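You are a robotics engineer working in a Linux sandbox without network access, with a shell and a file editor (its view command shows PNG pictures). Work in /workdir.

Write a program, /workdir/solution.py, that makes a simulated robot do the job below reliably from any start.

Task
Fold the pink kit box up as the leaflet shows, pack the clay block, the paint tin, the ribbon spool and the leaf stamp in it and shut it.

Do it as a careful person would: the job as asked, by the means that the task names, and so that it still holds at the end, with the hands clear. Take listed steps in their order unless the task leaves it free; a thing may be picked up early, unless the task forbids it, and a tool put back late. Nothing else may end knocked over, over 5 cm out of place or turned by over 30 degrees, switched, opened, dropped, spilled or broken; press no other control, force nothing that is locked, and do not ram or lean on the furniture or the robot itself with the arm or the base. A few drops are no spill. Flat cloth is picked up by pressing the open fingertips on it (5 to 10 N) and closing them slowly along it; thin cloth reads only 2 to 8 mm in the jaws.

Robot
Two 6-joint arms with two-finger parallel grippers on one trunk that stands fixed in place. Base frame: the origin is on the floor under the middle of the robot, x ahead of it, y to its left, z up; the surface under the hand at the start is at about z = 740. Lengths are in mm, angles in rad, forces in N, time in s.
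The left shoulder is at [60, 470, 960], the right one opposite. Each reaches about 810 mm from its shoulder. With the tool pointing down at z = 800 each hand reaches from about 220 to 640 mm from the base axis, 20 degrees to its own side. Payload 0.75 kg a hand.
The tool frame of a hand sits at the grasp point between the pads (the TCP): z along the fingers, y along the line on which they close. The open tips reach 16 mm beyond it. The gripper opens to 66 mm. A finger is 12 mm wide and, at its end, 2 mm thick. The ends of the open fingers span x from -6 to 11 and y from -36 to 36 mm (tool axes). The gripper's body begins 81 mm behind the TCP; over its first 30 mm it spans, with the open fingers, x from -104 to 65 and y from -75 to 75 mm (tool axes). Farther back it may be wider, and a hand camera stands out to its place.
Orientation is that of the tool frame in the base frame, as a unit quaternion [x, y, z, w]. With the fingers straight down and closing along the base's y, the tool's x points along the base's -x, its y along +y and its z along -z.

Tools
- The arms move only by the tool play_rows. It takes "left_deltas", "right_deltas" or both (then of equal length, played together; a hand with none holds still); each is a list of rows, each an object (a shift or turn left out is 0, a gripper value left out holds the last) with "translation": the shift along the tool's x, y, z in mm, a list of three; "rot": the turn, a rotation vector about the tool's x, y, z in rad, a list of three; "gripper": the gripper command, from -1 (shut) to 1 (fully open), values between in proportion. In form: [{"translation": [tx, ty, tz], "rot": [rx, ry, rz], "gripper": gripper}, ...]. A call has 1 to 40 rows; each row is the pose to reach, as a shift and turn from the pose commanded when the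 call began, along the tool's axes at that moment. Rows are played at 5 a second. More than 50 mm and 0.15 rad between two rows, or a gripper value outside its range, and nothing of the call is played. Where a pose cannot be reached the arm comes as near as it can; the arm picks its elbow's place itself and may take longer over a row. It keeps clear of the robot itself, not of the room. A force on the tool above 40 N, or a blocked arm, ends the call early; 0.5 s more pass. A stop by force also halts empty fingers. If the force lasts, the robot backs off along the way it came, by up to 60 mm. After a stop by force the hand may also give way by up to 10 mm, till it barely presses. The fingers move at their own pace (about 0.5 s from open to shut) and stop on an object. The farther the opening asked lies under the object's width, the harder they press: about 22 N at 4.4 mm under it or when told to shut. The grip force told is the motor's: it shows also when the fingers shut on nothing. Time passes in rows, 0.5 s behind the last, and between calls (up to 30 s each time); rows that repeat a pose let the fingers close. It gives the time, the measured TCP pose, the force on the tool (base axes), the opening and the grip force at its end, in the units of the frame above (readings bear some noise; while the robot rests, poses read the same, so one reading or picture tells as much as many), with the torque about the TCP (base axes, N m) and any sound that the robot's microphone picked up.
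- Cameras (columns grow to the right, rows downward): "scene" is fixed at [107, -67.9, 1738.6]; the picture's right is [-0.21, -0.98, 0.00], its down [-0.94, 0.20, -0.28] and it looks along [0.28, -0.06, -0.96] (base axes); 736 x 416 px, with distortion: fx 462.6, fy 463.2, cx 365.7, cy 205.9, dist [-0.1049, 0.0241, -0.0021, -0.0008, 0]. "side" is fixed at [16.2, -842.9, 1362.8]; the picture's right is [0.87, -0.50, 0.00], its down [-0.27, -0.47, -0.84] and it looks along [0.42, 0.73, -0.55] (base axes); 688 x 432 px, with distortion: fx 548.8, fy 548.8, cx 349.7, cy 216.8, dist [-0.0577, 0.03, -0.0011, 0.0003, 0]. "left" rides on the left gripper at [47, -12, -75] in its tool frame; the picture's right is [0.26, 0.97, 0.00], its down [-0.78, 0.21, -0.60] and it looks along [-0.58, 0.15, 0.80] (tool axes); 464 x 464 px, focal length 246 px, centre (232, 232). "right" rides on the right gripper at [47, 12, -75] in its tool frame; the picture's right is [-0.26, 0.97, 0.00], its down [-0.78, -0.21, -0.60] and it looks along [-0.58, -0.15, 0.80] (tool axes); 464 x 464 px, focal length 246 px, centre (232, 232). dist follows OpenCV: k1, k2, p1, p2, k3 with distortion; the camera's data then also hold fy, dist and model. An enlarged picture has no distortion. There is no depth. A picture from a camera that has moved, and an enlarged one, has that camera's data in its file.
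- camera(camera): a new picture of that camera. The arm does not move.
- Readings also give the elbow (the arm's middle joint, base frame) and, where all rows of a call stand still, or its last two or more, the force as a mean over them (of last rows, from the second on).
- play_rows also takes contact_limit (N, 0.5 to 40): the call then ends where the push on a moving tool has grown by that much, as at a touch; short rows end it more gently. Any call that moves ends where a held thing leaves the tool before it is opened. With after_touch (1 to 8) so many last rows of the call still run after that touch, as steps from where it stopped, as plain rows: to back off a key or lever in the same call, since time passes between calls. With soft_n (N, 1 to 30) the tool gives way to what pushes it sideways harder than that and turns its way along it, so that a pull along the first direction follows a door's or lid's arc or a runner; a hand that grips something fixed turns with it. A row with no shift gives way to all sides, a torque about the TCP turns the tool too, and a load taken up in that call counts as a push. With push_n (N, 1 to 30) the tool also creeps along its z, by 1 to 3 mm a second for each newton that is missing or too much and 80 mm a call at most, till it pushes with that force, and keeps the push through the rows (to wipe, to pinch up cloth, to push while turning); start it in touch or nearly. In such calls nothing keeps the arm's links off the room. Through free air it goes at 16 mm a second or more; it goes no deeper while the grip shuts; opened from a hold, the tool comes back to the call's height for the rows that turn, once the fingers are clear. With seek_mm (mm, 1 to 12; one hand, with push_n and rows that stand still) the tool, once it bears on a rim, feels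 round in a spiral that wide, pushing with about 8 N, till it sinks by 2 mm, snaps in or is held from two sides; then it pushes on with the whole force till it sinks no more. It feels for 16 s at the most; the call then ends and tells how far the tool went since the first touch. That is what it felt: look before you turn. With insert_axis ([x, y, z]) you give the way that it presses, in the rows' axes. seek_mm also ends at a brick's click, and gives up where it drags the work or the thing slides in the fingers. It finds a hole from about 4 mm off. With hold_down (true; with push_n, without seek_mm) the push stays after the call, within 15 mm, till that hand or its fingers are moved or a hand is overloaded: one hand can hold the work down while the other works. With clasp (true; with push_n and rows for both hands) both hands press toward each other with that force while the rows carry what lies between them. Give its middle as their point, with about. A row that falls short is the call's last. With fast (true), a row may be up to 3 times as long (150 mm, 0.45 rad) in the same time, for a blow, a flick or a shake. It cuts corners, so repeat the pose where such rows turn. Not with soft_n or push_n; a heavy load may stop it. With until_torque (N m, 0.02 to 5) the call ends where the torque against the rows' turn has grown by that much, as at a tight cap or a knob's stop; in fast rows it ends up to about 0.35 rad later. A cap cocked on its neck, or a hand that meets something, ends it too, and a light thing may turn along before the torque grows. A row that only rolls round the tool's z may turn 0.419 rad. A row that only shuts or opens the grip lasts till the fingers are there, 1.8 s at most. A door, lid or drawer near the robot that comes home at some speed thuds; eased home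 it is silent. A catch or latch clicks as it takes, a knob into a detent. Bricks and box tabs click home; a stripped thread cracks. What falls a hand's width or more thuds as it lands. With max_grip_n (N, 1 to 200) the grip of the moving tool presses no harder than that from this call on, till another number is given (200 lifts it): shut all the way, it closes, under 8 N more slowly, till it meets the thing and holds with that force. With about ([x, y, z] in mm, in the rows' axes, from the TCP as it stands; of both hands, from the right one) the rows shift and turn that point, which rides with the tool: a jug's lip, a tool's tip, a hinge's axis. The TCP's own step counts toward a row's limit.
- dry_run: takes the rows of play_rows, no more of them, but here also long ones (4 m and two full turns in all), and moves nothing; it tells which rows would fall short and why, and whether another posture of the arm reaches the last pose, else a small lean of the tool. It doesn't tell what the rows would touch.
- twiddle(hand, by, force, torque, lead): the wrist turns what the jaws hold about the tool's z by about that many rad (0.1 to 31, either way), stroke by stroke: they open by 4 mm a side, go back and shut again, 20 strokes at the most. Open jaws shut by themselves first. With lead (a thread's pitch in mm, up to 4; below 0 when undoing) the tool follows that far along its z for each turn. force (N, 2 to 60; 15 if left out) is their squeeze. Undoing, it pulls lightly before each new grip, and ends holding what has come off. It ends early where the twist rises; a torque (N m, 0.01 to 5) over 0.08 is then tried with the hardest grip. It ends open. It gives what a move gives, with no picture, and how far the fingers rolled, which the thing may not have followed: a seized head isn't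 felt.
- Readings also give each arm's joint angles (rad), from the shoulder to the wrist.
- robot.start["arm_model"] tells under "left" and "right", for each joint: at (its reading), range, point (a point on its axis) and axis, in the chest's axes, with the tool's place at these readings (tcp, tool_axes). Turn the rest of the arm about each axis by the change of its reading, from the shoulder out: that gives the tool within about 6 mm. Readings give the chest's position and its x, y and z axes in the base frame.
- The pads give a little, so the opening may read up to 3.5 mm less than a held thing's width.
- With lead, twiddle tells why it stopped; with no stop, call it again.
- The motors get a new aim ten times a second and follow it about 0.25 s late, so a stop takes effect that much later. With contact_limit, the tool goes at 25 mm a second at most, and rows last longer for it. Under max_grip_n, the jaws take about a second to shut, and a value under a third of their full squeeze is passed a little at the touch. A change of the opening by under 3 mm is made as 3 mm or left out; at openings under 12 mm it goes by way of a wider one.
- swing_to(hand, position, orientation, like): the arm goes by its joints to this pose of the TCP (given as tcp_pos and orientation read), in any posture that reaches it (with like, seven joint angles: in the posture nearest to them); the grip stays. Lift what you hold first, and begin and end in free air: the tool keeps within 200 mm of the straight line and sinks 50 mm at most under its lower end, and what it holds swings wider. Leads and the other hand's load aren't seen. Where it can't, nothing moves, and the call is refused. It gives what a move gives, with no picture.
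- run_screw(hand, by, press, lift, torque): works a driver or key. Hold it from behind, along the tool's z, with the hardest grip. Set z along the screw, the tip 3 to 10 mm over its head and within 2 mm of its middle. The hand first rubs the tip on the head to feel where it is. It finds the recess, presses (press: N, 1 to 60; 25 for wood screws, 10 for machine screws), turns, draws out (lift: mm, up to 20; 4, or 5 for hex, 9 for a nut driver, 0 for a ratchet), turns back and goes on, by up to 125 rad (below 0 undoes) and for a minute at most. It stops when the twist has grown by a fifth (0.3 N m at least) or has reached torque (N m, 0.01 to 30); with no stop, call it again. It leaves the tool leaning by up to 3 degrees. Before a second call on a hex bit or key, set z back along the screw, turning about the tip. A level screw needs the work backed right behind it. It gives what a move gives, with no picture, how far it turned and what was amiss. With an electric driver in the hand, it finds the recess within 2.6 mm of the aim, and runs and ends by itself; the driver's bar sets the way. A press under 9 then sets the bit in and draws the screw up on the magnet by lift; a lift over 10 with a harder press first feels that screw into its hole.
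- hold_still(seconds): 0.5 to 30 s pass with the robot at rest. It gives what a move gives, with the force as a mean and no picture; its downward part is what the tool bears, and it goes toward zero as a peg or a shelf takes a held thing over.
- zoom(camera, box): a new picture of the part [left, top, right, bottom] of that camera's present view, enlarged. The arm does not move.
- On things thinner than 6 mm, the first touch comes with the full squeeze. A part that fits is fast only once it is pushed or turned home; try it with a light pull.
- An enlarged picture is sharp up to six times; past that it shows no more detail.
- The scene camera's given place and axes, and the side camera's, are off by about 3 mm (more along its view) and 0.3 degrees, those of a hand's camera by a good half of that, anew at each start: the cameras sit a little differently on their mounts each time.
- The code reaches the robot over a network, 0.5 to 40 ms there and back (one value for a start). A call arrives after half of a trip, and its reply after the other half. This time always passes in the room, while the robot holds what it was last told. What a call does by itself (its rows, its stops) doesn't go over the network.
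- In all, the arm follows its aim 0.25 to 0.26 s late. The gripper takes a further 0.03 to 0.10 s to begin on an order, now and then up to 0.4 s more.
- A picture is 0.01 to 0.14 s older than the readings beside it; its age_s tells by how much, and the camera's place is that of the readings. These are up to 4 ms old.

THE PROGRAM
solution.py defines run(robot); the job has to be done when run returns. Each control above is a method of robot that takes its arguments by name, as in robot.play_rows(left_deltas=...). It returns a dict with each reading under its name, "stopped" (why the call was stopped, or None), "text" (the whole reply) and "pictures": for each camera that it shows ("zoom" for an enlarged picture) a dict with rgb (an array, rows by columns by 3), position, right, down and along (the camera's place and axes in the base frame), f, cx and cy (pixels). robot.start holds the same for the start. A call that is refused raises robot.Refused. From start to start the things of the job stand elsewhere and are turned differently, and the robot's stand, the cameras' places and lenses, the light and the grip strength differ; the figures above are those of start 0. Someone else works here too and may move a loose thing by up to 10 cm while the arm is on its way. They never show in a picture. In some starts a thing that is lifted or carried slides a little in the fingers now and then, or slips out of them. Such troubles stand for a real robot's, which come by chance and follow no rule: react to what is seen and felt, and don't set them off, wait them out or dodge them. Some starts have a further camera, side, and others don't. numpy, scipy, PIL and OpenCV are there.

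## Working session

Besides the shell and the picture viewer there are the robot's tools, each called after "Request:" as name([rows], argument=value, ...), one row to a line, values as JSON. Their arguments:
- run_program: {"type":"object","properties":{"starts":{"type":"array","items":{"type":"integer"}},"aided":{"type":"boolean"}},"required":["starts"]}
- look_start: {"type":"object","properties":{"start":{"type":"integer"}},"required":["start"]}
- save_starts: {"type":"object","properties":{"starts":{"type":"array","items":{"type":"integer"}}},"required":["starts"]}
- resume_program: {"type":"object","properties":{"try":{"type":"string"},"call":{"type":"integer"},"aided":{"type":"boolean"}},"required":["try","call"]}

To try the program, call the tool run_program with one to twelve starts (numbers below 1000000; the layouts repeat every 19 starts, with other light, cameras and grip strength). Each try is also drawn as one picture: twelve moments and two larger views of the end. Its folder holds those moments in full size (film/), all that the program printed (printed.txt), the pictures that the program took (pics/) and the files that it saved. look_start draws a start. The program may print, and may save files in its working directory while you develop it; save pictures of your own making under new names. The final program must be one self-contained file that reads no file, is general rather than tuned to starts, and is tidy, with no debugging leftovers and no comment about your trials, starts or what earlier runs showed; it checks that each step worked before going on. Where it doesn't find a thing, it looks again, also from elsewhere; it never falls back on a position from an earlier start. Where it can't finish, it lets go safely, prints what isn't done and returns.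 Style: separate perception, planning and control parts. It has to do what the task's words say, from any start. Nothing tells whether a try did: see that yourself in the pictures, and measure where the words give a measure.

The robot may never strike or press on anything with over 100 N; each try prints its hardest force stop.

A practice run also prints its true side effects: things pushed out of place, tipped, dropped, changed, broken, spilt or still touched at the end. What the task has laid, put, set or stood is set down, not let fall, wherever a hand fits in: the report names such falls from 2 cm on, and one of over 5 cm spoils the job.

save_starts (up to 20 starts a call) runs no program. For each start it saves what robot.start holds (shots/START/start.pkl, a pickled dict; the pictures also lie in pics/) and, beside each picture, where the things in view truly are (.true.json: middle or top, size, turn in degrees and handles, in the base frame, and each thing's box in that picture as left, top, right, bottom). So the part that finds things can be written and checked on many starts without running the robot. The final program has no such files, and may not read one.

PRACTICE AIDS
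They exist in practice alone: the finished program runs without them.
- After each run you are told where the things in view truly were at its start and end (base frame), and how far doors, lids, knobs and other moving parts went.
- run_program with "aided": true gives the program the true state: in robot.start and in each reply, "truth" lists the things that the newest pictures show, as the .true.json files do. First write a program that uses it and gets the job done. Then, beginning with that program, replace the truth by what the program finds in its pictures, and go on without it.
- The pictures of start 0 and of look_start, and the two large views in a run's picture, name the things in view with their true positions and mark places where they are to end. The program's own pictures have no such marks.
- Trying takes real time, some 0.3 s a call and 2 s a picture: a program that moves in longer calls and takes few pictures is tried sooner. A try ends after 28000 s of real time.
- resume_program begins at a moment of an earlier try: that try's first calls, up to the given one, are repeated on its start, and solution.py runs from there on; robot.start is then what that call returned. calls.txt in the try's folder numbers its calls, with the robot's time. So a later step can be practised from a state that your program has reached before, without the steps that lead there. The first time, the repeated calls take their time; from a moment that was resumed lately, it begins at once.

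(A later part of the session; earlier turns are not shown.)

```bash
cd /workdir && cat src/5_planning.py
```

```text
# ======================================================================== planning

HOME = {"left": Way(np.array([330.0, 290.0, 910.0]), tool_axes(heading(90)), OPEN),
        "right": Way(np.array([260.0, -380.0, 980.0]), tool_axes(heading(90)), OPEN)}
FINGERS = 2 * len(FINGER_BALLS)
NOTHING = np.zeros((0, 3))
BEST_SCORE = 24

# One way of doing a step: ways(subject) gives the hand's path for the box or thing as last seen.
Stroke = namedtuple("Stroke", "hand ways cost")
Plan = namedtuple("Plan", "score stroke spheres")


class Room:
    """What a hand must keep clear of. Its fingers may come up to what is touchable."""

    def __init__(self, solid, touchable=NOTHING):
        far = [[0.0, 0.0, 0.0]]
        self.for_fingers = cKDTree(np.vstack([solid, far]))
        self.for_body = cKDTree(np.vstack([solid, touchable, far]))

    def headroom(self, tips):
        """How far a thing that is held at these points stays above what lies below it."""
        points = self.for_body.data
        below = np.where(cdist(tips[:, :2], points[:, :2]) < 42, points[:, 2], TABLE_Z)
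        return np.min(tips[:, 2] - below.max(1)) - 14

    def clearance(self, centres, radii):
        """How far the spheres of some postures stay outside the margins, at the least."""
        fingers, body = centres[:, :FINGERS], centres[:, FINGERS:]
        chest = np.maximum(centres[..., 0] - CHEST, centres[..., 2] - 860)
        return min(np.min(np.minimum(chest - 15, WALL - 8 - centres @ ALONG) - radii),
                   np.min(self.for_fingers.query(fingers)[0] - radii[:, :FINGERS]),
                   np.min(np.minimum(self.for_body.query(body)[0], body[..., 2] - TABLE_Z) - radii[:, FINGERS:]) - 6)


def standing(cloud):
    return cloud[cloud[:, 2] > TABLE_Z + 7]


def apart(one, other):
    """How far two arms' spheres stay outside their margin."""
    (a, a_radii), (b, b_radii) = one, other
    return np.min(cdist(a.reshape(-1, 3), b.reshape(-1, 3)) - a_radii.reshape(-1, 1) - b_radii.ravel()) - 15


def feasible(arms, strokes, subject, room):
    """The strokes that can be reached and keep clear, best first."""
    plans = []
    for stroke in strokes:
        ways = stroke.ways(subject)
        ways = ways[:-1:1 + len(ways) // 14] + ways[-1:]
        if not all(comfortable(inverse(stroke.hand, way.tip - way.R @ TIP, way.R)) for way in ways):
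            continue
        try:
            rows = [Row(arms[stroke.hand].joints(way.tip, way.R), way.gap, NO_FORCE) for way in ways]
        except Trouble:
            continue
        q = np.array([row.q for row in rows])
        slack = min(np.min(q - JOINT_LOW), np.min(JOINT_HIGH - q))
        spheres = arms[stroke.hand].spheres(rows)
        clearance = room.clearance(*spheres)
        if slack > 0 and clearance > 0:
            plans.append(Plan(min(clearance, 12) + 40 * min(slack, 0.3) - stroke.cost, stroke, spheres))
    return sorted(plans, key=lambda plan: -plan.score)


def best_pair(firsts, seconds):
    """The best two plans, for different hands, that keep clear of each other."""
    best, best_score = None, -np.inf
    for first, second in itertools.product(firsts[:30], seconds[:400]):
        if first.stroke.hand != second.stroke.hand and first.score + second.score + 15 > best_score:
            gap = apart(first.spheres, second.spheres)
            score = first.score + second.score + min(gap, 30) / 2
            if gap > 0 and score > best_score:
                best, best_score = (first.stroke, second.stroke), score
    if best is None:
        raise Trouble("the two hands find no room for this step")
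    return best


def route(arm, goal, room, other, laden=False):
    """Rows that take a hand to a goal through free air, or None."""
    start, others = arm.goal._replace(push=NO_FORCE), other.spheres([other.aim])

    def least(rows):
        spheres = arm.spheres(rows)
        lowest = np.min(spheres[0][..., 2] - spheres[1]) - TABLE_Z
        tips = spheres[0][:, [0, FINGERS // 2]].mean(1)
        return min(room.clearance(*spheres), apart(spheres, others), room.headroom(tips) if laden else lowest - 10)

    last = Row(arm.joints(goal.tip, goal.R), goal.gap, NO_FORCE)
    needed = min(5, least([arm.aim]) - 1, least([last]) - 1)
    home = arm.joints(HOME[arm.hand].tip, HOME[arm.hand].R)
    for stops, rise in itertools.product(([], [home]), (0, 15, 30, 50, 80, 120)):
        top = max(min(start.tip[2], goal.tip[2]) + rise, 0)
        try:
            up, down = (way._replace(tip=way.tip + max(top - way.tip[2], 0) * UP) for way in (start, goal))
            rows, descent = arm.line([up]), arm.line([goal], down)
            for q in stops + [arm.joints(down.tip, down.R)]:
                rows += arm.sweep(rows[-1].q, q, goal.gap)
        except Trouble:
            continue
        if least(rows + descent) >= needed:
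            return rows + descent
    return None


# ---- strokes on the box. A crease that was bent by some angle springs back about half way.

HOLD_FORCE, EDGE_FORCE, PLANT_FORCE = 21.0, 14.0, 6.0
LEANS = (0, 10, -10, 20, -20, 30, -30)


def spring_back(bent):
    return 0.53 * max(bent - 7, 0)


def crease_moment(length, bent):
    """What a crease takes on its first bending, in N mm. It gives way at about 20 degrees."""
    return length * np.interp(bent, (0, 20, 30, 60, 90, 130, 175), (0, 2.4, 2.25, 1.5, 1.25, 1.9, 2.7))


def swing(out, inward, degrees):
    return np.cos(np.radians(degrees)) * out + np.sin(np.radians(degrees)) * inward


def by_pad(pad, closing, R, gap, push=NO_FORCE, step=ROW_SHIFT):
    """The way that brings the tip of the finger behind `closing` to a point."""
    jaw = R[:, 1] * np.sign(R[:, 1] @ closing)
    return Way(pad + jaw * gap / 2, R, gap, push, step)


def press_ways(box, spot, closing, pitch, lean, flip):
    """Shut fingers come down on a spot of the flat card and press."""
    R = tool_axes(box.R @ heading(closing), pitch, lean, flip)
    tip = box.at(*spot, CARD + 6 * abs(R[2, 0]))
    return [Way(tip + 62 * UP, R, 0), Way(tip + 8 * UP, R, 0, step=20), Way(tip, R, 0, -HOLD_FORCE * UP, 5)]


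def presses(hands, spots):
    """All the ways of pressing on one of the spots, which are (u, v, cost)."""
    tilts = ((0, 0), (15, 0), (30, 0), (0, 20), (0, -20), (25, 20), (25, -20), (40, 0))
    return [Stroke(hand, partial(press_ways, spot=spot, closing=closing, pitch=pitch, lean=lean, flip=flip),
                   cost + pitch / 10 + abs(lean) / 6)
            for hand, (*spot, cost), closing, (pitch, lean), flip
            in itertools.product(hands, spots, range(0, 360, 45), tilts, (1, -1))]


def holding_spots(panel, lifted, us, vs):
    """Spots on a panel to hold it against a lift and a push at the point `lifted` beyond its edge.

    A spot costs the more, the easier the panel would tip up or turn about it.
    """
    edges = np.array([PANELS[panel].outline.min(0), PANELS[panel].outline.max(0)])
    beside = (edges[0] < lifted) & (lifted < edges[1])
    leverage = {spot: np.min(np.abs(edges - spot) / np.abs(edges - lifted)) for spot in itertools.product(us, vs)}
    return [(*spot, 40 * max(0.35 - share, 0) + np.abs(np.subtract(spot, lifted)) @ beside / 6)
            for spot, share in leverage.items() if share > 0.2]


def raise_ways(box, name, size, last, along, lean, twist, flip, gap=26):
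    """One finger gets under a flat panel and bends it over to the angle `last`.

    The fingertip stands on the table with one corner against the card's edge. It leans so that
    this corner lifts the edge, and turns so that its other corner goes under the card.
    size is the panel's width out of the hinge, the hinge's length, and the finger's lever.
    """
    (hinge, out, up), (width, length, lever) = box.crease(name), size
    hinge, angle = hinge + along * np.cross(up, out), box.angles[name]

    def way(radial, height, pitch, lean=0.0, yaw=0.0, push=NO_FORCE, step=6, gap=OPEN):
        R = turn(up, -yaw * twist) @ tool_axes(-out, pitch, lean, flip)
        pad = hinge + (radial + 6 * abs(R[:, 0] @ out)) * out + (height - CARD / 2 + 6 * abs(R[2, 0])) * up
        return by_pad(pad, -out, R, gap, push, step)

    if angle < 45:
        edge, planted = -EDGE_FORCE * out, -PLANT_FORCE * up
        ways = [way(width + 7, 66, 4, 0, 6), way(width + 7, 8, 4, 0, 6, step=20), way(width + 6, 0, 4, 0, 6, planted),
                way(width, 0, 4, 0, 6, edge + planted, 3), way(width, 0, 4, 0, 6, edge + planted * 0.7)._replace(feel=(-out,))]
        ways += [way(width, 0, 4, lean * twist, 6, edge + planted * 0.7) for lean in (5, 10, 15)]
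        ways += [way(width - pitch / 10, 0, pitch, 15 * twist, yaw, edge * 0.9 + planted * 0.7)
                 for pitch, yaw in ((7, -1), (12, -8), (18, -8), (24, -8), (30, -8))]
        radius = min(width, 88)
        for bent in steps(4, 32 if width < 60 else 44, 4):
            radial, height = width - radius + radius * np.cos(np.radians(bent)), radius * np.sin(np.radians(bent))
            lift = max(crease_moment(length, bent * radius / width) - 11 * height, 0) / radial
            ways.append(way(radial - 3.5, height - 4, 30, 15 * twist, -8, lift * up - 11 * out))
    else:
        ways = [way(width + 6, 66, 4, lean), way(width + 6, 24, 22, lean, step=20)]
    first = 40
    for bent in np.r_[first, steps(first, last, 8)]:
        point = swing(out, up, bent) * (lever + np.interp(bent, (first, 62), (4, 0))) + swing(out, up, bent - 90) * CARD / 2
        push = swing(out, up, max(bent, 62) + 90) * crease_moment(length, bent) / lever
        settled = np.interp(bent, (first, 75), (0, 1)) if angle < 45 else 1
        ways.append(way(point @ out, point @ up + CARD / 2, np.interp(bent, (first, 90), (30, 12)),
                        15 * twist + settled * (lean - 15 * twist), -8 * (1 - settled), push,
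                        gap=np.interp(bent, (first, 90), (OPEN, gap))))
    ways[-1] = ways[-1]._replace(firm=(unit(push),))
    for bent in steps(last, min(spring_back(last) - 15, 50), 22):
        point = swing(out, up, bent) * lever
        ways.append(way(point @ out + 2, point @ up + 3, 10, lean, step=20, gap=max(gap, 40)))
    clear = max(width * np.cos(np.radians(spring_back(last))) + 10, point @ out + 2)
    return ways + [way(clear, 30, 4, lean, step=20), way(clear, width + 18, 4, lean, step=25)]


def ear_ways(box, name, last, along, lean, flip):
    """The fingers take an ear from above, `along` from its hinge, and turn it in to the angle `last`."""
    hinge, out, inward = box.crease(name)
    rise = np.cross(out, inward) * np.sign(np.cross(out, inward) @ UP)

    def way(bent, gap, lift=0.0, step=8):
        y = flip * swing(out, inward, bent + 90)
        z = swing(-rise, swing(out, inward, bent), lean)
        return Way(hinge + along * swing(out, inward, bent) + (lift - 9) * rise, np.column_stack([np.cross(y, z), y, z]),
                   gap, step=step)

    first, rest = box.angles[name], spring_back(last)
    return ([way(first, 28, 55), way(first, 28, step=15), way(first, 0), way(first, 0)]
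            + [way(bent, 0) for bent in np.r_[steps(first, last, 7), last, steps(last, rest, 14)]]
            + [way(rest, 26), way(rest, 26), way(rest, 26, 55, 20)])


def astride(inner, outer, lean, flip):
    """The way that has one fingertip at each of two points."""
    span = inner - outer
    pitch = np.degrees(np.arcsin(unit(span)[2]))
    return Way((inner + outer) / 2, tool_axes(unit(span * [1, 1, 0]), pitch, lean, flip), np.linalg.norm(span))


def prop_ways(box, along, lean, flip):
    """One finger presses on the base while the other stands the right-hand wall upright."""
    def way(height, gap, pitch, push=NO_FORCE, step=5):
        R = tool_axes(box.v, pitch, lean, flip)
        return by_pad(box.at(along, -52, CARD + height + 6 * abs(R[2, 0])), -box.v, R, gap, push, step)

    pressing = -HOLD_FORCE * UP
    return ([way(62, OPEN, -3), way(8, OPEN, -3, step=20), way(0, OPEN, -3, pressing)]
            + [way(0, gap, pitch, pressing) for gap, pitch in zip(steps(OPEN, 40.5, 4.3), steps(-3, -10, 1.2))])


def roll_ways(box, along, lean, flip):
    """One finger rolls the front wall's top over the ears.

    The other first stands the left-hand wall upright, then goes round the corner and backs the front wall.
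    """
    def touch(front, top, inner):
        """The finger's place (u, z) on the inner wall, and the direction in which it pushes there."""
        out, up = np.eye(2)
        normal = swing(out, up, front + top + inner + 90)
        point = [91.5, CARD / 2] + 48.5 * swing(out, up, front) + 7 * swing(out, up, front + top)
        return point + 28 * swing(out, up, front + top + inner) - (3 + 4 * abs(normal[0]) * (inner < 26)) * normal, normal

    def way(bends, v, span, tilt, force):
        (u, z), normal = touch(*bends)
        push = force * (normal[0] * box.u * (bends[2] < 26) + normal[1] * UP)
        pad = box.at(u, v, z)
        return astride(pad, pad + box.R @ span, tilt, flip)._replace(push=push, step=7, firm=EVERY_WAY)

    def at_side(bends, v, outer_v, tilt, force):
        u, z = touch(*bends)[0]
        return way(bends, v, [np.clip(74 - u, -24, 10), outer_v - v, np.clip(38 - z, -44, -16)], tilt, force)

    front, top, inner = (box.angles[name] for name in ("front", "top", "inner"))
    ways = [at_side((bent, max(top, 4), max(inner, 4)), 71, 114, along, 3) for bent in np.r_[front, steps(front, 84, 10)]]
    beside = ways[0]._replace(tip=ways[0].tip + 14 * unit(box.u - UP), push=NO_FORCE, firm=(), step=20)
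    ways = [beside._replace(tip=beside.tip + 45 * UP + 25 * box.u), beside._replace(tip=beside.tip + 25 * box.u), beside] + ways
    ways += [at_side((84, max(top, 4), max(inner, 4)), v, v + 43, along, 3) for v in steps(71, 44, 9)]
    ways += [at_side((91, bent, 12), 44, 87, np.interp(bent, (20, 90), (along, -10)), 9) for bent in np.r_[12, steps(12, 92, 14)]]
    ways += [way((91, 94, 24), 44, [64 * np.cos(angle), 64 * np.sin(angle), -15], np.interp(angle, (0, 1.3), (lean, -10)), 10)
             for angle in np.radians(np.linspace(75, 0, 6))]
    for bent in np.r_[26, steps(26, 76, 10)]:
        reach = 93 - touch(90, 92, bent)[0][0]
        ways.append(way((90, 92, bent), 44, [reach, 0, -reach * np.interp(bent, (26, 76), (0.3, 0.07))], lean,
                        np.interp(bent, (26, 76), (10, 3))))
    R, middle = tool_axes(-box.u, 0, lean, flip), box.at(88, 44, 20)
    return ways + [Way(middle, R, 8, step=4, firm=EVERY_WAY), Way(middle, R, 0), Way(middle, R, 0), Way(middle, R, 0),
                   Way(middle, R, 30), Way(middle + 55 * UP, R, 30, step=20)]


def variants(ways, alongs, leans=LEANS, hands=HANDS, **fixed):
    """All the ways of making a stroke, the later places along the hinge costing more."""
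    return [Stroke(hand, partial(ways, along=along, lean=lean, flip=flip, **fixed), abs(lean) / 4 + rank)
            for hand, (rank, along), lean, flip in itertools.product(hands, enumerate(alongs), leans, (1, -1))]


def raisings(name, alongs, **fixed):
    return [stroke for twist in (1, -1)
            for stroke in variants(raise_ways, alongs, (0, 15 * twist), name=name, twist=twist, **fixed)]


# ---- strokes on the things

HOVER, TAKING_SLACK, LEAVING_SLACK, SWEEP_MARGIN = 72.0, 22.0, 9.0, 16.0
Grip = namedtuple("Grip", "closing pitch lean flip")  # closing counts from the thing's length


def grip_width(thing, grip):
    return thing.kind.size[0 if grip.closing % 180 == 0 else 1]


def grip_ways(thing, grip, slack, rise):
    """Down around a thing, with the fingers `slack` wider than it."""
    R = tool_axes(heading(thing.yaw + grip.closing), *grip[1:])
    gap = min(OPEN, grip_width(thing, grip) + slack)
    tip = thing.foot + (4 + 6 * abs(R[2, 0]) + gap / 2 * abs(R[2, 1])) * UP
    return [Way(tip + rise * UP, R, gap), Way(tip + 24 * UP, R, gap, step=20), Way(tip, R, gap, step=8)]


def grips(thing):
    closings = range(0, 360, 30) if thing.kind.round else (90, 270) if thing.kind.size[0] > 56 else range(0, 360, 90)
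    pitches = (0,) if thing.kind.round else (0, 8, -8)
    return [Grip(closing, pitch, lean, 1)
            for closing, pitch, lean in itertools.product(closings, pitches, LEANS + (38, -38))]


def grip_cost(thing, grip):
    return abs(grip.lean) / 4 + abs(grip.pitch) + (grip_width(thing, grip) > min(thing.kind.size[:2])) * 3


def best_transfer(arms, thing, targets, room):
    """A stroke that takes the thing, its grip, and the target where the same grip sets it down.

    targets are pairs of the thing as it is to lie and the cost of that.
    """
    def stroke(hand, grip, slack, cost):
        return Stroke(hand, partial(grip_ways, grip=grip, slack=slack, rise=HOVER), cost)

    takes = feasible(arms, [stroke(hand, grip, TAKING_SLACK, grip_cost(thing, grip))
                            for hand in HANDS for grip in grips(thing)], thing, room)
    best, best_score = None, -np.inf
    for take in takes[:12]:
        grip = take.stroke.ways.keywords["grip"]
        for target, cost in sorted(targets, key=lambda pair: pair[1]):
            cost += abs((target.yaw - thing.yaw + 180) % 360 - 180) / 60
            if take.score + BEST_SCORE - cost > best_score + 1:
                for put in feasible(arms, [stroke(take.stroke.hand, grip, LEAVING_SLACK, cost)], target, room):
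                    if take.score + put.score > best_score:
                        best, best_score = (take.stroke, grip, target), take.score + put.score
    if best is None:
        raise Trouble(f"no hand can take the {thing.name} to its place")
    return best


def parking_spots(thing, swept, others):
    """Places on the table that are clear of the points that the box will sweep, and of other things."""
    radius = np.hypot(*thing.kind.size[:2]) / 2 if not thing.kind.round else thing.kind.size[0] / 2
    swept, others = cKDTree(swept[:, :2]), cKDTree(np.vstack([others, [[0, 0, 0]]])[:, :2])
    spots = []
    for along, across in itertools.product(np.arange(100, WALL - 60, 15), np.arange(TABLE_EDGE + 45, 640, 20)):
        foot = on_table(along, across)
        room = min(swept.query(foot[:2])[0] - SWEEP_MARGIN - 8, others.query(foot[:2])[0] - 22) - radius
        if room > 0:
            spots += [(thing._replace(foot=foot, yaw=thing.yaw + twist), np.linalg.norm(foot - thing.foot) / 25 - min(room, 15) / 5)
                      for twist in range(-90, 91, 30)]
    return spots
```

```bash
cd /workdir && cat src/6_job.py dev.py tl.sh
```

```text
# ========================================================================= the job

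def box_on_table(along, across, folds=None):
    return Box(*on_table(along, across)[:2], 45.0, folds)


def between(box, goal, part):
    twist = (goal.yaw - box.yaw + 180) % 360 - 180
    return box.moved(*(box.origin + part * (goal.origin - box.origin))[:2], box.yaw + part * twist)


GAP_SLACK = 6
SIGN = {"+": 1, "-": -1}
SIDES_PLACE, FRONT_PLACE, BACK_PLACE = (192, 333), (224, 284), (390, 315)
TRAY = {"side+": 88, "side-": 88, "front ear+": 90, "front ear-": 90, "front": 90, "top": 90, "inner": 90}


class Job:
    def __init__(self, robot):
        self.belief = Belief()
        self.rig = Rig(robot, self.belief)
        self.arms = self.rig.arms
        self.things, self.leaflet = {}, NOTHING
        self.belief.reset("box", [*TABLE_MIDDLE[:2], 0], 100)
        self.box_known = False

    @property
    def box(self):
        return self.belief.box

    # ---- looking

    def look(self, camera):
        """Take a picture and learn from the box in it. Gives the view as corrected, and whether the box fitted."""
        shot = self.rig.shoot(camera)
        fit = self.belief.observe(shot) if self.box_known else None
        if camera == "scene" and not (fit and fit.good):
            found = find_box(self.belief.corrected(shot), self.box)
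            self.belief.reset("box", [found.x, found.y, found.yaw], [8, 8, 3])
            fit = self.belief.observe(shot)
            self.box_known = fit.good
        return self.belief.corrected(shot), bool(fit and fit.good)

    def note_things(self, view, names):
        """Find these things on the table, the clearest first."""
        found = sorted((find_thing(view, name, TABLE_MIDDLE, 400, TABLE_Z) for name in names), key=lambda f: -f[1])
        for name in names:
            self.things.pop(name, None)
        for thing, likeness in found:
            if likeness > 0.75 and all(np.linalg.norm(thing.foot - other.foot) > 30 for other in self.things.values()):
                self.things[thing.name] = thing

    def obstacles(self, without=None):
        return np.vstack([self.leaflet] + [thing.cloud() for name, thing in self.things.items() if name != without])

    def room(self, without=None):
        return Room(np.vstack([self.obstacles(without), standing(self.box.cloud())]))

    # ---- moving

    def travel(self, hand, goal, load=None):
        arm, other, room = self.arms[hand], self.arms[OTHER[hand]], self.room(without=load)
        target = arm.spheres([Row(arm.joints(goal.tip, goal.R), goal.gap, NO_FORCE)])
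        rows = apart(target, other.spheres([other.aim])) > 0 and route(arm, goal, room, other, bool(load))
        if not rows and goal is not HOME[hand]:
            self.go_home(other.hand)
            rows = route(arm, goal, room, other, bool(load))
        if not rows:
            raise Trouble(f"the {hand} hand finds no free way")
        self.rig.play({hand: rows})

    def go_home(self, *hands):
        for hand in hands:
            if np.linalg.norm(self.arms[hand].goal.tip - HOME[hand].tip) > 25:
                self.travel(hand, HOME[hand])

    def approach(self, *strokes):
        """Bring each hand to the start of its stroke."""
        goals = {stroke.hand: stroke.ways(self.box)[0] for stroke in strokes}
        for _ in range(2):
            for hand, goal in goals.items():
                if np.linalg.norm(self.arms[hand].goal.tip - goal.tip) > 1 or np.abs(self.arms[hand].goal.R - goal.R).max() > 0.02:
                    self.travel(hand, goal)

    # ---- the steps

    def survey(self):
        for hand in HANDS:
            self.rig.regain_track(hand)
        self.go_home(*HANDS)
        view, _ = self.look("scene")
        if not self.box_known:
            raise Trouble("the box is not to be seen")
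        self.leaflet = find_leaflet(view)
        self.note_things(view, KINDS)

    def calibrate(self):
        """Each hand looks at the blank from several sides, which shows the faults of its readings."""
        for hand in HANDS:
            box = self.box
            for facing in (-100, -35, 35, 100):
                strokes = []
                for spot, closing, pitch, lean in itertools.product(((130, 0), (60, 60), (60, -60), (0, -90)),
                                                                    (-15, 0, 15), (0, 20, -20), (0, 20, -20)):
                    R = tool_axes(heading(90 + facing + closing), pitch, lean)
                    way = Way(box.at(*spot, 120) + 45 * unit(R[:, 0] * [1, 1, 0]), R, OPEN)
                    strokes.append(Stroke(hand, lambda _, way=way: [way], (abs(pitch) + abs(lean - 10) + abs(closing)) / 8))
                for plan in feasible(self.arms, strokes, box, self.room())[:1]:
                    self.approach(plan.stroke)
                    self.look(hand)
            self.go_home(hand)

    def clear_the_way(self):
        """Set aside the things that lie where the box is going to be folded."""
        start, front = self.box, box_on_table(*SIDES_PLACE)
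        tray = box_on_table(*BACK_PLACE, TRAY)
        clouds = [tray.cloud(), tray.moved(front.x, front.y, front.yaw).cloud(), front.cloud() + 12 * ALONG,
                  box_on_table(*FRONT_PLACE, {"side+": 70, "side-": 70}).cloud()]
        clouds += [between(start, front, part).cloud() for part in np.linspace(0, 1, 6)]
        swept = np.vstack(clouds)
        for _ in range(8):
            gaps = {name: cdist(thing.cloud()[:, :2], swept[:, :2]).min() for name, thing in self.things.items()}
            in_the_way = [name for name, gap in gaps.items() if gap < SWEEP_MARGIN]
            if not in_the_way:
                return
            name = min(in_the_way, key=lambda name: self.things[name].foot @ ACROSS)
            self.transfer(name, lambda thing: parking_spots(thing, swept, self.obstacles(without=name)))
            self.go_home(*HANDS)
            self.note_things(self.look("scene")[0], KINDS)
        raise Trouble("the things would not be got out of the way")

    def transfer(self, name, targets):
        """Take a thing and set it down on one of targets(thing). Says whether the hand got it there."""
        thing = self.things[name]
        take, grip, target = best_transfer(self.arms, thing, targets(thing), self.room(without=name))
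        hand, arm = take.hand, self.arms[take.hand]
        self.travel(hand, take.ways(thing)[0])
        seen, likeness = find_thing(self.look(hand)[0], name, thing.foot, 25, thing.foot[2])
        twist = 0 if thing.kind.round else (seen.yaw - thing.yaw + 90) % 180 - 90
        if likeness < 0.6 or abs(twist) > 12 or np.linalg.norm(seen.foot - thing.foot) > 18:
            return False
        self.things[name] = thing = seen._replace(yaw=thing.yaw + twist)
        ways = take.ways(thing)
        self.rig.move({hand: ways})
        self.rig.play({hand: [arm.aim._replace(gap=0)] * 4}, max_grip_n=thing.kind.grip)
        if abs(arm.gap - grip_width(thing, grip)) > GAP_SLACK:
            self.rig.move({hand: [ways[-1], ways[0]]})
            return False
        rise = 48 if target.foot[2] == TABLE_Z else HOVER
        down = grip_ways(target, grip, LEAVING_SLACK, rise)
        self.rig.move({hand: [ways[-1]._replace(tip=ways[-1].tip + 48 * UP, gap=0, step=15)]})
        self.travel(hand, down[0]._replace(gap=0), load=name)
        self.rig.move({hand: [way._replace(gap=0) for way in down[1:]] + [down[-1]._replace(gap=0, push=-2 * UP)]})
        self.rig.play({hand: [arm.aim._replace(gap=down[-1].gap)] * 3})
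        self.things[name] = target
        self.rig.move({hand: [down[1]._replace(step=10), grip_ways(target, grip, LEAVING_SLACK, HOVER)[0]]}, max_grip_n=200)
        return True

    def slide_blank(self):
        self.slide(SIDES_PLACE, [(120, 60, 0), (70, 70, 0)], [(-30, -100, 0), (30, -100, 0)])

    def slide_front(self):
        self.slide(FRONT_PLACE, [(45, 35, 0), (120, 40, 0), (160, 40, 0)], [(-50, -40, 0), (-110, -30, 0)])

    def slide(self, place, *spots):
        """The left and right hand press on spots of the flat card and slide it to a place."""
        for _ in range(4):
            box, goal = self.box, box_on_table(*place)
            twist = (goal.yaw - box.yaw + 180) % 360 - 180
            if np.linalg.norm(goal.origin - box.origin) < 10 and abs(twist) < 4:
                return

            def sliding(stroke):
                def ways(box):
                    ways = stroke.ways(box)
                    for part in np.linspace(0, 1, 3)[1:]:
                        ways.append(stroke.ways(between(box, goal, part))[-1])
                    return ways
                return stroke._replace(ways=ways)

            room = self.room()
            left, right = best_pair(*(feasible(self.arms, map(sliding, presses([hand], choice)), box, room)
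                                      for hand, choice in zip(HANDS, spots)))
            self.approach(left, right)
            self.look("left")
            paths = {stroke.hand: stroke.ways(self.box) for stroke in (left, right)}
            self.rig.move({hand: ways[:3] for hand, ways in paths.items()})
            count = max(np.linalg.norm(ways[-1].tip - ways[2].tip) for ways in paths.values()) // 12 + 2
            for hand, ways in paths.items():
                shift = ways[-1].tip - ways[2].tip
                drag = 0.35 * HOLD_FORCE * shift / max(np.linalg.norm(shift), 5)
                paths[hand] = [way._replace(push=way.push + drag, step=np.linalg.norm(shift) / count + 0.01)
                               for way in ways[2:]]
            self.rig.move(paths)
            self.expect(goal, 25)
            self.lift_off(*HANDS)
            self.go_home(*HANDS)
            self.look("scene")
        raise Trouble("the blank would not slide into place")

    def expect(self, box, spread):
        self.belief.reset("box", [box.x, box.y, box.yaw], [spread, spread, spread / 3])

    def lift_off(self, *hands):
        paths = {}
        for hand in hands:
            arm = self.arms[hand]
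            there = arm.goal._replace(tip=arm.tip, push=NO_FORCE)
            paths[hand] = [there, there._replace(tip=there.tip + 62 * UP, step=20)]
        self.rig.move(paths)

    def held_stroke(self, strokes, holds, folds):
        """One hand holds the card down while the other makes a stroke; folds is what should come of it."""
        before, after = self.box.cloud(), self.box.bent(folds).cloud()
        still = before[np.linalg.norm(after - before, axis=1) < 15]
        workers = feasible(self.arms, strokes, self.box, Room(self.obstacles(), still))
        hands = {OTHER[plan.stroke.hand] for plan in workers[:30]}
        upright = np.vstack([standing(before), standing(after)])
        holding_room = Room(self.obstacles(), upright) if holds[0].ways.func is prop_ways else Room(np.vstack([self.obstacles(), upright]))
        holders = feasible(self.arms, [hold for hold in holds if hold.hand in hands], self.box, holding_room)
        worker, holder = best_pair(workers, holders)
        self.approach(holder, worker)
        self.look(worker.hand)
        self.rig.move({holder.hand: holder.ways(self.box)})
        self.rig.stroke(worker.hand, worker.ways(self.box), holder.hand)
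        self.lift_off(holder.hand)
        self.belief.loosen("box", [4, 4, 2])
        for name, angle in folds.items():
            self.belief.reset(name, angle, 15)
        self.look(worker.hand)
        self.look("scene")

    def raise_side(self, mark):
        name, sign = "side" + mark, SIGN[mark]
        u = 40 if sign > 0 else 0
        strokes = raisings(name, (-u * sign,), size=(48, 177, 38), last=130)
        spots = holding_spots("base", (u, 134 * sign), (-40, 0, 40), (-10 * sign, -25 * sign, -38 * sign))
        self.held_stroke(strokes, presses(HANDS, spots), {name: spring_back(130)})

    def fold_front_ear(self, mark):
        name, sign = "front ear" + mark, SIGN[mark]
        strokes = variants(ear_ways, (40,), LEANS[:5], name=name, last=138)
        self.held_stroke(strokes, presses(HANDS, [(u, -sign * v, 0) for u in (0, -30, -60) for v in (20, 50)]),
                         {name: spring_back(138), "side" + mark: self.box.angles["side" + mark]})

    def raise_front(self):
        strokes = raisings("front", (0,), size=(101.5, 173, 38), last=92, gap=OPEN)
        self.held_stroke(strokes, presses(HANDS, holding_spots("base", (140, 0), (-35, -15, 5, 25), (-40, 0, 40))),
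                         {"front": 44, "top": 2, "inner": 2})

    def roll_front(self):
        self.held_stroke(variants(roll_ways, (-35, -28, -42), (0, 10), ["left"]),
                         variants(prop_ways, (-15, -30, -45), LEANS[:5], ["right"]), TRAY)
"""development harness: runs stages of the job from src/, with checkpoints and comparisons with the truth"""
import glob,pickle,copy,os,sys,time,traceback,types
M=types.ModuleType('job'); sys.modules['job']=M
exec(compile(''.join(open(f).read() for f in sorted(glob.glob('/workdir/src/[1-9]*.py'))),'ALL','exec'),M.__dict__)
globals().update({k:v for k,v in M.__dict__.items() if not k.startswith('__')})
np.set_printoptions(precision=1,suppress=True,linewidth=220)
TN={'side-':'left side','side+':'right side','front ear-':'left front ear','front ear+':'right front ear','back ear-':'left back ear','back ear+':'right back ear','front':'front wall','top':'wall top','inner':'inner wall','back':'back wall','lid':'lid','wing-':'left lid wing','wing+':'right lid wing','flap':'lid flap'}
class Proxy:
    def __init__(s,r,n=0): s.r=r; s.n=n; s.start=r.start; s.Refused=r.Refused; s.truth={}; s.time=0; s.note(r.start); s.log=open('log.txt','a')
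    def note(s,rep):
        for t in rep.get('truth') or []: s.truth[t['name']]=t
        s.time=rep.get('time',s.time); s.last=rep
    def __getattr__(s,k):
        def f(*a,**kw):
            s.n+=1; rep=getattr(s.r,k)(*a,**kw); s.note(rep)
            for l in rep.get('text','').split('\n'):
                if 'sound' in l.lower() or 'click' in l.lower(): print('   [%d] %s'%(s.n,l[:110]))
            return rep
        return f
def L(*a): print(*a,file=open('log.txt','a'))
def st(p): return np.array([p@ALONG,p@ACROSS])
def tr(r,k): return r.truth.get('pink kit box '+TN.get(k,'-'),{}).get('now',np.nan)
def state(job,tag=''):
    r=job.rig.robot; b=job.box; t=r.truth.get('pink kit box'); e=''
    if t: e='err %s'%np.r_[b.origin[:2]-t['centre'][:2],(b.yaw+90-t['yaw']+180)%360-180]
    print(tag,'#%d t=%.0f'%(r.n,r.time),'box',st(b.origin),'%.1f'%b.yaw,e,' '.join('%s=%.0f/%.0f'%(k.replace(' ear','E'),a,tr(r,k)) for k,a in b.angles.items() if abs(a)>1 or abs(tr(r,k))>2))
def save(job,name):
    r=job.rig.robot; job.rig.robot=None; pickle.dump((job,r.n),open(f'ck_{name}.pkl','wb')); job.rig.robot=r
def load(robot,path):
    job,n=pickle.load(open(path,'rb')); job.rig.robot=Proxy(robot,n); return job
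def hook():
    obs=M.Belief.observe
    def observe(s,shot):
        f=obs(s,shot); L('look',shot.camera,f.matched,round(f.share,2),f.values[:3],np.degrees(f.values[3:6]),f.values[6:]); 
        if not f.good: print('  poor fit',shot.camera,f.matched,round(f.share,2))
        return f
    M.Belief.observe=observe
    play=M.Rig.play
    def p(s,paths,**k):
        try: play(s,paths,**k)
        finally: L('#%d'%s.robot.n,*['%s n=%d tip %s z%.1f miss %s gap %.1f'%(h,len(r),st(s.arms[h].tip),s.arms[h].tip[2]-740,s.arms[h].tip-s.arms[h].goal.tip,s.arms[h].gap) for h,r in paths.items()],' '.join('%s=%.0f'%(k.replace(' ear','E'),tr(s.robot,k)) for k in TN if abs(tr(s.robot,k))>2))
    M.Rig.play=p
    bp=M.best_pair
    def b(f,s):
        L('plans',len(f),len(s)); r=bp(f,s); L('pair',*[(x.hand,getattr(x.ways,'keywords',None)) for x in r]); return r
    M.best_pair=b
    bt=M.best_transfer
    def t(arms,thing,targets,room):
        r=bt(arms,thing,targets,room); print('  transfer',thing.name,st(thing.foot),'->',st(r[2].foot),r[0].hand,tuple(r[1]),'%.0f'%(r[2].yaw-thing.yaw)); return r
    M.best_transfer=t
    ft=M.find_thing
    def f(v,name,*a):
        r=ft(v,name,*a); L('thing',name,st(r[0].foot),r[0].yaw,'%.2f'%r[1]); return r
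    M.find_thing=f
hook()
def stages(robot,names,ck=None):
    job=load(robot,ck) if ck else M.Job(Proxy(robot))
    try:
        for n in names:
            t0=time.process_time(); (getattr(job,n.split(':')[0])(*n.split(':')[1:]) if isinstance(n,str) else n(job)); n=n.replace(':','') if isinstance(n,str) else n.__name__
            state(job,n+' cpu%.0f'%(time.process_time()-t0)); save(job,n)
    except Exception: print(traceback.format_exc()[-700:]); state(job,'FAILED')
    return job
def why(job,strokes,subject,room):
    for s in strokes:
        ways=s.ways(subject); k=getattr(s.ways,'keywords',{})
        try: rows=[Row(job.arms[s.hand].joints(w.tip,w.R),w.gap,NO_FORCE) for w in ways]
        except Trouble: continue
        q=np.array([r.q for r in rows]); sl=np.minimum(q-JOINT_LOW,JOINT_HIGH-q); i,j=np.unravel_index(sl.argmin(),sl.shape)
        c,r=job.arms[s.hand].spheres(rows); f=FINGERS
        parts=dict(chest=np.maximum(c[...,0]-CHEST,c[...,2]-880)-15-r,wall=WALL-8-c@ALONG-r,fing=room.for_fingers.query(c[:,:f])[0]-r[:,:f],body=room.for_body.query(c[:,f:])[0]-r[:,f:]-6,table=c[:,f:,2]-740-r[:,f:]-6)
        print(s.hand,{a:b for a,b in k.items() if a not in('size','name','last')},'slack %.2f way%d q%d'%(sl.min(),i,j+1),' '.join('%s %.0f@%d,%d'%(n,p.min(),*np.unravel_index(p.argmin(),p.shape)) for n,p in parts.items() if p.min()<20))
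def trace(job,names,chunk=1):
    """from now on strokes run in short calls and are logged"""
    r=job.rig.robot; stroke=M.Rig.stroke.__wrapped__ if hasattr(M.Rig.stroke,'__wrapped__') else M.Rig.stroke; play=M.Rig.play; ctx={}
    def s(rig,hand,ways,holder_=None):
        holder=holder_ or OTHER[hand]
        ctx.update(hand=hand,holder=holder,box=job.box,c0=np.array(r.truth['pink kit box']['centre']),h0=rig.arms[holder].tip,y0=r.truth['pink kit box']['yaw'])
        def p(rig,paths,**k):
            for i in range(0,len(paths[hand]),chunk):
                play(rig,{h:x[i:i+chunk] for h,x in paths.items()},**k); A=rig.arms[hand]; b=ctx['box']; t=r.truth['pink kit box']
                I=lambda v:','.join('%d'%round(x) for x in v); L('T at',I(b.local(A.tip)),'push',I(A.goal.push@b.R),'lag',I((A.goal.tip-A.tip)@b.R),'gap %.0f/%.0f'%(A.aim.gap,A.gap),'|',' '.join('%.0f'%tr(r,n) for n in names),'| box',I((t['centre']-ctx['c0'])@b.R),'%.0f'%(t['yaw']-ctx['y0']),'F %.0f %.0f'%tuple(np.linalg.norm(r.last[h+'_wrist_force']) for h in (hand,holder)))
                if ctx.get('joints') or getattr(M,'JOINTS',0): L('J q',np.round(1000*A.q).astype(int),'err',np.round(1000*(A.q-A.aim.q)).astype(int),'load',np.round(1000*(A.loaded-A.aim.q)).astype(int),'lead',np.round(1000*A.lead).astype(int),'F',np.array(r.last[hand+'_wrist_force'])@b.R)
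        M.Rig.play=p
        try: stroke(rig,hand,ways,holder_)
        finally: M.Rig.play=play
    s.__wrapped__=stroke; M.Rig.stroke=s
def untrace(job): M.Rig.stroke=M.Rig.stroke.__wrapped__
grep "${1:-^T\|^look}" $(ls -d /workdir/runs/*${2} | tail -1)/log.txt | sed 's/  */ /g' | cut -c1-${3:-150}
```

```bash
cd /workdir && cat src/3_belief.py; ls runs | tail -8; ls; ls start0/pics
```

```text
def table_grid(middle, reach, spacing, z):
    """A square of points at the level z; rows run along x and columns along y."""
    offsets = np.arange(-round(reach / spacing), round(reach / spacing) + 1) * spacing
    return np.stack(np.meshgrid(middle[0] + offsets, middle[1] + offsets, [z], indexing="ij"), -1)[:, :, 0]


TABLE_MIDDLE = on_table(250, 380)


def find_box(view, box):
    """Search the whole table for a box that is folded like this one."""
    spacing, half = 4.0, 95
    grid = table_grid(TABLE_MIDDLE, 620, spacing, TABLE_Z)
    evidence = view.sample(view.pink.astype(np.float32) - view.green, grid)
    best = (-np.inf, box)
    for yaw in range(0, 360, 4):
        shape = np.zeros((2 * half + 1,) * 2, np.float32)
        for outline in box.moved(box.x, box.y, yaw).outlines().values():
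            shadow = view.origin + (outline - view.origin) * (TABLE_Z - view.origin[2]) / (outline - view.origin)[:, 2:]
            cv2.fillPoly(shape, [np.round((shadow - box.origin)[:, 1::-1] / spacing + half).astype(np.int32)], 1.0)
        _, score, _, (column, row) = cv2.minMaxLoc(cv2.matchTemplate(evidence, shape, cv2.TM_CCORR))
        if score > best[0]:
            best = (score, box.moved(*grid[row + half, column + half, :2], yaw))
    return best[1]


# ---- the things and the leaflet in a picture

PINK = (2.37, 1.52, 1.9)


def balanced(view):
    """The picture's colours as multiples of the table's, with the pink card made to look like table."""
    if view.green.sum() + view.pink.sum() < 2000:
        raise Trouble("a picture shows neither the table nor the box")
    colours = view.smooth / np.median(np.vstack([view.smooth[view.green], view.smooth[view.pink] / PINK]), 0)
    colours[view.pink] = 1.0
    colours[colours.max(2) < 0.8] = 0.8
    return colours.astype(np.float32)


def drawing(kind, yaw, spacing):
    """A thing's top, with a strip of table around it."""
    local = table_grid((0, 0), np.hypot(*kind.size[:2]) / 2 + 4 - 3 * kind.round, spacing, 0.0) @ turn(UP, yaw)
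    picture = np.ones(local.shape, np.float32)
    for shape, length, width, offset, colour in kind.patches:
        x, y = np.abs(local[..., 0]), np.abs(local[..., 1] - offset)
        outside = (np.maximum(x - length / 2, y - width / 2) if shape == "box"
                   else (np.hypot(x / length, y / width) - 0.5) * width)
        cover = np.clip(0.5 - outside / max(spacing, 2), 0, 1)[..., None]
        picture += cover * (colour - picture)
    return picture


def find_thing(view, name, middle, reach, floor):
    """The best likeness of a thing within reach of a point, and how like it is, up to 1."""
    kind, colours = KINDS[name], balanced(view)
    yaws = np.arange(0, 360, 12)
    for spacing in (3.0, 1.0):
        grid = table_grid(middle, reach + max(kind.size), spacing, floor + kind.size[2])
        top_view, found = view.sample(colours, grid, outside=1.0), []
        for yaw in [0] if kind.round else yaws:
            pattern = drawing(kind, yaw, spacing)
            scores = cv2.matchTemplate(top_view, pattern, cv2.TM_CCOEFF_NORMED)
            gain = cv2.matchTemplate(top_view, pattern, cv2.TM_CCOEFF) / (pattern.var((0, 1)).sum() * len(pattern) ** 2)
            _, score, _, (column, row) = cv2.minMaxLoc(scores * np.clip(gain / 0.45, 0, 1))
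            found.append((score, yaw, *grid[row + len(pattern) // 2, column + len(pattern) // 2, :2]))
        score, yaw, *middle = max(found)
        reach, yaws = 0, yaw + np.arange(-10, 11, 2)
    return Thing(name, np.array([*middle, floor]), yaw), score


def find_leaflet(view):
    """Points on the leaflet, which leans back from its foot line; none where it is not seen."""
    grid = table_grid(TABLE_MIDDLE, 520, 4.0, TABLE_Z)
    colours = view.sample(balanced(view), grid)
    paper = (colours.min(2) > 1.35) & (grid @ ALONG < WALL - 40) & (grid @ ACROSS > TABLE_EDGE + 200)
    labels, count = ndimage.label(ndimage.binary_opening(ndimage.binary_fill_holes(paper), iterations=2))
    sizes = np.bincount(labels.ravel(), minlength=2)
    if count == 0 or sizes[1:].max() < 1000:
        return np.zeros((0, 3))
    shadow = grid[labels == 1 + sizes[1:].argmax()]
    backs = [turn(UP, angle) @ ACROSS for angle in np.arange(-30, 30.5, 0.5)]
    back = max(backs, key=lambda way: np.sum(shadow @ way < np.min(shadow @ way) + 16))
    foot = shadow[shadow @ back < np.min(shadow @ back) + 16]
    side = np.cross(UP, back)
    corner = TABLE_Z * UP + np.min(foot @ back) * back + np.max(foot @ side) * side
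    rise = np.cos(LEAFLET_LEAN) * UP + np.sin(LEAFLET_LEAN) * back
    return np.array([corner - a * side + b * rise for a in range(-6, 430, 12) for b in range(0, 301, 12)])


# ---- what all pictures so far have shown

def hand_error(hand, q, faults):
    """How a hand truly stands against its reading: a shift, and a turn about the TCP.

    The faults are the joints' zero offsets, the sag of shoulder and elbow, and a fixed shift and turn.
    """
    read = forward(hand, q)
    sag = -faults[6:8] * read.jacobian[2, 1:3] / 500
    true = forward(hand, q + faults[:6] + np.r_[0, sag, 0, 0, 0])
    return np.r_[true.tcp - read.tcp, rotvec(true.R @ read.R.T)] + faults[8:]


class Belief:
    """One Gaussian over the arms' faults, the cameras' mounts, and the box's place and folds."""

    ARM = np.r_[np.radians([1.3, 0.6, 0.6, 4, 1.5, 4, 0.4, 0.4]), 3, 3, 3, np.radians([0.4] * 3)]
    HAND_MOUNT = np.r_[1.8, 1.8, 1.8, np.radians([0.2] * 3)]
    SCENE_MOUNT = np.r_[3, 3, 6, np.radians([0.3] * 3)]
    NOISE = {"scene": np.r_[0.5, 0.5, 0.5, np.radians([0.02] * 3)],
             **dict.fromkeys(HANDS, np.r_[0.8, 0.8, 0.8, np.radians([0.15] * 3)])}

    def __init__(self):
        spreads = {"left": self.ARM, "right": self.ARM, "left camera": self.HAND_MOUNT,
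                   "right camera": self.HAND_MOUNT, "scene camera": self.SCENE_MOUNT,
                   "box": np.ones(3), **{name: [0.2] for name in PANELS}}
        ends = np.cumsum([len(spread) for spread in spreads.values()])
        self.index = {key: np.arange(end - len(spread), end) for (key, spread), end in zip(spreads.items(), ends)}
        self.mean = np.zeros(ends[-1])
        self.cov = np.diag(np.concatenate(list(spreads.values())) ** 2)

    def reset(self, key, value, spread):
        index = self.index[key]
        self.mean[index] = value
        self.cov[index], self.cov[:, index] = 0.0, 0.0
        self.cov[index, index] = np.square(spread)

    def loosen(self, key, spread):
        self.cov[self.index[key], self.index[key]] += np.square(spread)

    def spread(self, key):
        return np.sqrt(self.cov[self.index[key], self.index[key]])

    @property
    def box(self):
        return Box(*self.mean[self.index["box"]], {name: self.mean[self.index[name][0]] for name in PANELS})

    def hand_error(self, hand, q):
        return hand_error(hand, q, self.mean[self.index[hand]])

    def camera_error(self, camera, q, state):
        mount = state[self.index[camera + " camera"]]
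        if camera not in HANDS:
            return mount
        return hand_error(camera, q, state[self.index[camera]]) + (mount.reshape(2, 3) @ forward(camera, q).R.T).ravel()

    def corrected(self, shot):
        return shot.view.shifted(shot.pivot, self.camera_error(shot.camera, shot.q, self.mean))

    def observe(self, shot):
        """Learn from the box's outline in a picture, if that fits. Gives the fit."""
        loose = [name for name in PANELS if self.spread(name)[0] > 0.5]
        index = np.concatenate([self.index[key] for key in ["box"] + loose])

        def unknowns(state):
            return np.r_[self.camera_error(shot.camera, shot.q, state), state[index]]

        expected, angles = unknowns(self.mean), self.box.angles
        H = np.column_stack([(unknowns(self.mean + step) - expected) / 1e-4 for step in np.eye(len(self.mean)) * 1e-4])
        prior = H @ self.cov @ H.T + np.diag(np.r_[self.NOISE[shot.camera], [0.01] * 3, [0.7] * len(loose)] ** 2)

        def place(values):
            values = expected + values
            return Box(*values[6:9], angles | dict(zip(loose, values[9:]))), shot.view.shifted(shot.pivot, values[:6])

        fit = fit_outline(shot.view, place, prior)
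        if fit.good:
            gain = self.cov @ H.T @ np.linalg.inv(prior)
            self.mean += gain @ fit.values
            self.cov -= gain @ (prior - np.linalg.inv(np.linalg.inv(prior) + fit.information)) @ gain.T
        return fit


Shot = namedtuple("Shot", "camera view q pivot")  # a view, with the joints and TCP as read if it is a hand's
033_start2
034_start11
034_start2
034_start5
034_start7
035_start2
036_start2
037_start2
__pycache__
ctl.py
dev.py
exp.py
kin.py
lib0.py
pics
runs
sheet.py
shots
solution.py
src
start0
tl.sh
tmp
000_left.json
000_left.png
000_right.json
000_right.png
000_scene.json
000_scene.png
000_side.json
000_side.png
```

```bash
cd /workdir && ./tl.sh '^T' 037_start2 170 | tail -45; ls runs/037_start2 runs/037_start2/film runs/037_start2/pics | head -50
```

```text
T at 128,91,54 push -3,0,1 lag 3,1,-1 gap 58/57 | 60 2 2 86 59 86 72 | box 1,1,0 0 F 7 24
T at 118,92,57 push -3,0,1 lag 3,1,0 gap 62/63 | 68 2 2 86 59 87 77 | box 1,1,0 0 F 6 24
T at 105,94,58 push -3,0,0 lag 2,0,2 gap 66/66 | 76 2 2 87 59 88 82 | box 1,0,0 0 F 8 23
T at 93,94,60 push -3,0,0 lag 1,-1,4 gap 66/66 | 85 3 2 87 59 89 87 | box 1,0,0 0 F 8 22
T at 91,83,64 push -3,0,0 lag 2,1,1 gap 66/66 | 86 3 3 87 70 89 88 | box 1,0,0 0 F 9 23
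T at 91,76,64 push -3,0,0 lag 3,0,0 gap 66/66 | 86 3 3 87 78 89 89 | box 1,0,0 0 F 8 22
T at 94,67,63 push -3,0,0 lag 2,-2,1 gap 66/66 | 85 3 2 87 90 89 89 | box 1,0,0 0 F 8 23
T at 77,67,62 push -8,0,-4 lag 5,-2,2 gap 62/62 | 91 15 12 87 91 90 90 | box 2,1,0 0 F 7 27
T at 77,68,62 push -8,0,-4 lag 7,-4,2 gap 62/62 | 91 15 12 87 91 90 90 | box 2,1,0 0 F 9 24
T at 77,67,62 push -8,0,-4 lag 9,-4,3 gap 62/62 | 91 15 12 87 91 90 90 | box 2,1,0 0 F 12 23
T at 77,67,59 push -7,0,-6 lag 8,-4,3 gap 61/63 | 91 23 13 87 92 90 90 | box 3,0,0 0 F 13 22
T at 74,67,55 push -6,0,-7 lag 8,-5,6 gap 58/59 | 90 37 13 87 92 90 90 | box 3,0,0 0 F 16 20
T at 73,67,51 push -4,0,-8 lag 4,-6,8 gap 55/55 | 90 50 12 87 92 90 90 | box 3,0,0 0 F 6 17
T at 73,67,51 push -4,0,-8 lag 2,-7,10 gap 55/55 | 90 50 12 87 92 90 90 | box 3,0,0 0 F 6 17
T at 73,67,51 push -4,0,-8 lag 0,-7,11 gap 55/55 | 90 50 12 87 92 90 90 | box 3,0,0 0 F 8 17
T at 71,66,50 push -2,0,-9 lag -4,-7,11 gap 50/51 | 91 61 12 88 92 90 90 | box 3,0,0 0 F 8 19
T at 70,66,49 push -2,0,-9 lag -6,-7,11 gap 50/52 | 91 61 12 88 92 90 90 | box 3,0,0 0 F 10 19
T at 70,65,50 push -2,0,-9 lag -9,-5,11 gap 50/52 | 91 61 11 88 92 90 90 | box 3,0,0 0 F 8 20
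T at 67,65,48 push 0,0,-9 lag -12,-5,8 gap 47/48 | 90 68 18 88 92 90 90 | box 3,0,0 0 F 16 21
T at 67,65,47 push 0,0,-9 lag -14,-4,8 gap 47/48 | 90 69 20 88 92 90 90 | box 3,0,0 0 F 12 21
T at 65,65,47 push 0,0,-9 lag -14,-4,7 gap 47/48 | 90 70 20 88 92 90 90 | box 3,0,0 0 F 11 23
T at 62,64,43 push 2,0,-9 lag -12,-3,2 gap 47/48 | 90 71 24 88 92 90 90 | box 3,0,0 0 F 10 20
T at 61,64,40 push 2,0,-9 lag -11,-2,2 gap 47/49 | 90 72 30 88 92 90 90 | box 2,-1,0 0 F 12 20
T at 62,73,32 push 5,0,-9 lag -6,0,4 gap 66/66 | 90 88 26 89 89 90 90 | box 2,-1,0 0 F 6 22
T at 64,76,30 push 5,0,-9 lag -5,-2,6 gap 66/66 | 90 91 27 89 89 90 90 | box 2,-1,0 0 F 11 23
T at 65,77,32 push 5,0,-9 lag -4,-4,6 gap 66/66 | 88 92 26 89 89 90 90 | box 3,0,0 0 F 4 22
T at 76,74,31 push 5,0,-9 lag -5,-5,7 gap 66/66 | 87 93 28 89 89 89 89 | box 3,0,0 0 F 11 21
T at 83,67,30 push 5,0,-9 lag -6,-4,8 gap 66/66 | 87 93 28 89 89 89 89 | box 3,0,0 0 F 12 21
T at 89,61,31 push 5,0,-9 lag -7,-5,9 gap 66/66 | 87 94 26 89 89 89 89 | box 3,0,0 0 F 10 22
T at 93,52,32 push 5,0,-9 lag -10,-5,9 gap 66/66 | 87 94 25 89 89 89 89 | box 3,0,0 0 F 11 22
T at 94,43,32 push 5,0,-9 lag -11,-4,9 gap 66/66 | 87 94 23 89 89 89 89 | box 3,0,0 0 F 11 21
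T at 76,42,41 push 0,0,-9 lag -9,-2,2 gap 36/37 | 90 83 19 89 89 91 91 | box 1,0,0 0 F 14 16
T at 78,40,37 push 0,0,-7 lag -8,1,-2 gap 33/35 | 90 89 22 89 89 91 91 | box 1,0,0 0 F 7 17
T at 77,40,35 push 0,0,-7 lag -7,3,-4 gap 33/34 | 90 91 23 89 89 90 91 | box 1,1,0 0 F 11 16
T at 77,40,35 push 0,0,-7 lag -6,5,-7 gap 33/34 | 90 91 23 89 89 90 91 | box 1,1,0 0 F 12 16
T at 78,42,34 push 0,0,-5 lag -6,6,-10 gap 30/30 | 90 96 27 90 90 90 90 | box 1,1,0 1 F 12 16
T at 78,42,33 push 0,0,-5 lag -5,8,-13 gap 30/30 | 90 96 28 90 90 90 90 | box 1,1,0 1 F 11 15
T at 78,43,29 push 0,0,-5 lag -4,8,-12 gap 30/30 | 90 98 33 90 90 90 90 | box 1,1,0 1 F 11 16
T at 80,44,28 push 0,0,-3 lag -4,8,-14 gap 26/25 | 90 98 43 90 90 90 90 | box 0,1,0 1 F 13 16
T at 81,46,22 push 0,0,-2 lag -2,6,-12 gap 22/23 | 90 97 56 90 90 90 90 | box -1,2,0 1 F 11 14
T at 81,46,22 push 0,0,-1 lag 1,6,-12 gap 17/20 | 90 97 61 90 90 90 90 | box -1,1,0 1 F 12 13
T at 82,46,22 push 0,0,0 lag 6,6,-14 gap 8/19 | 90 97 61 90 90 90 90 | box -1,1,0 1 F 11 12
T at 83,45,22 push 0,0,0 lag 9,6,-16 gap 8/19 | 89 97 62 90 90 90 90 | box -1,1,0 1 F 11 13
T at 83,44,22 push 0,0,0 lag 11,7,-17 gap 8/19 | 89 97 62 90 90 90 90 | box -1,1,0 0 F 16 13
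T at 85,39,92 push 0,0,0 lag 3,5,-17 gap 30/30 | 50 55 34 87 66 84 76 | box 0,0,0 -1 F 4 16
runs/037_start2:
calls.txt
ck_roll_front.pkl
ck_t.pkl
film
film.png
log.txt
pics
printed.txt
solution.py

runs/037_start2/film:
00_362s.png
01_362s.png
02_362s.png
03_382s.png
04_382s.png
05_402s.png
06_402s.png
07_426s.png
08_426s.png
09_426s.png
10_426s.png
11_426s.png

runs/037_start2/pics:
286_scene.json
286_scene.png
289_left.json
289_left.png
344_left.json
344_left.png
345_scene.json
345_scene.png
```

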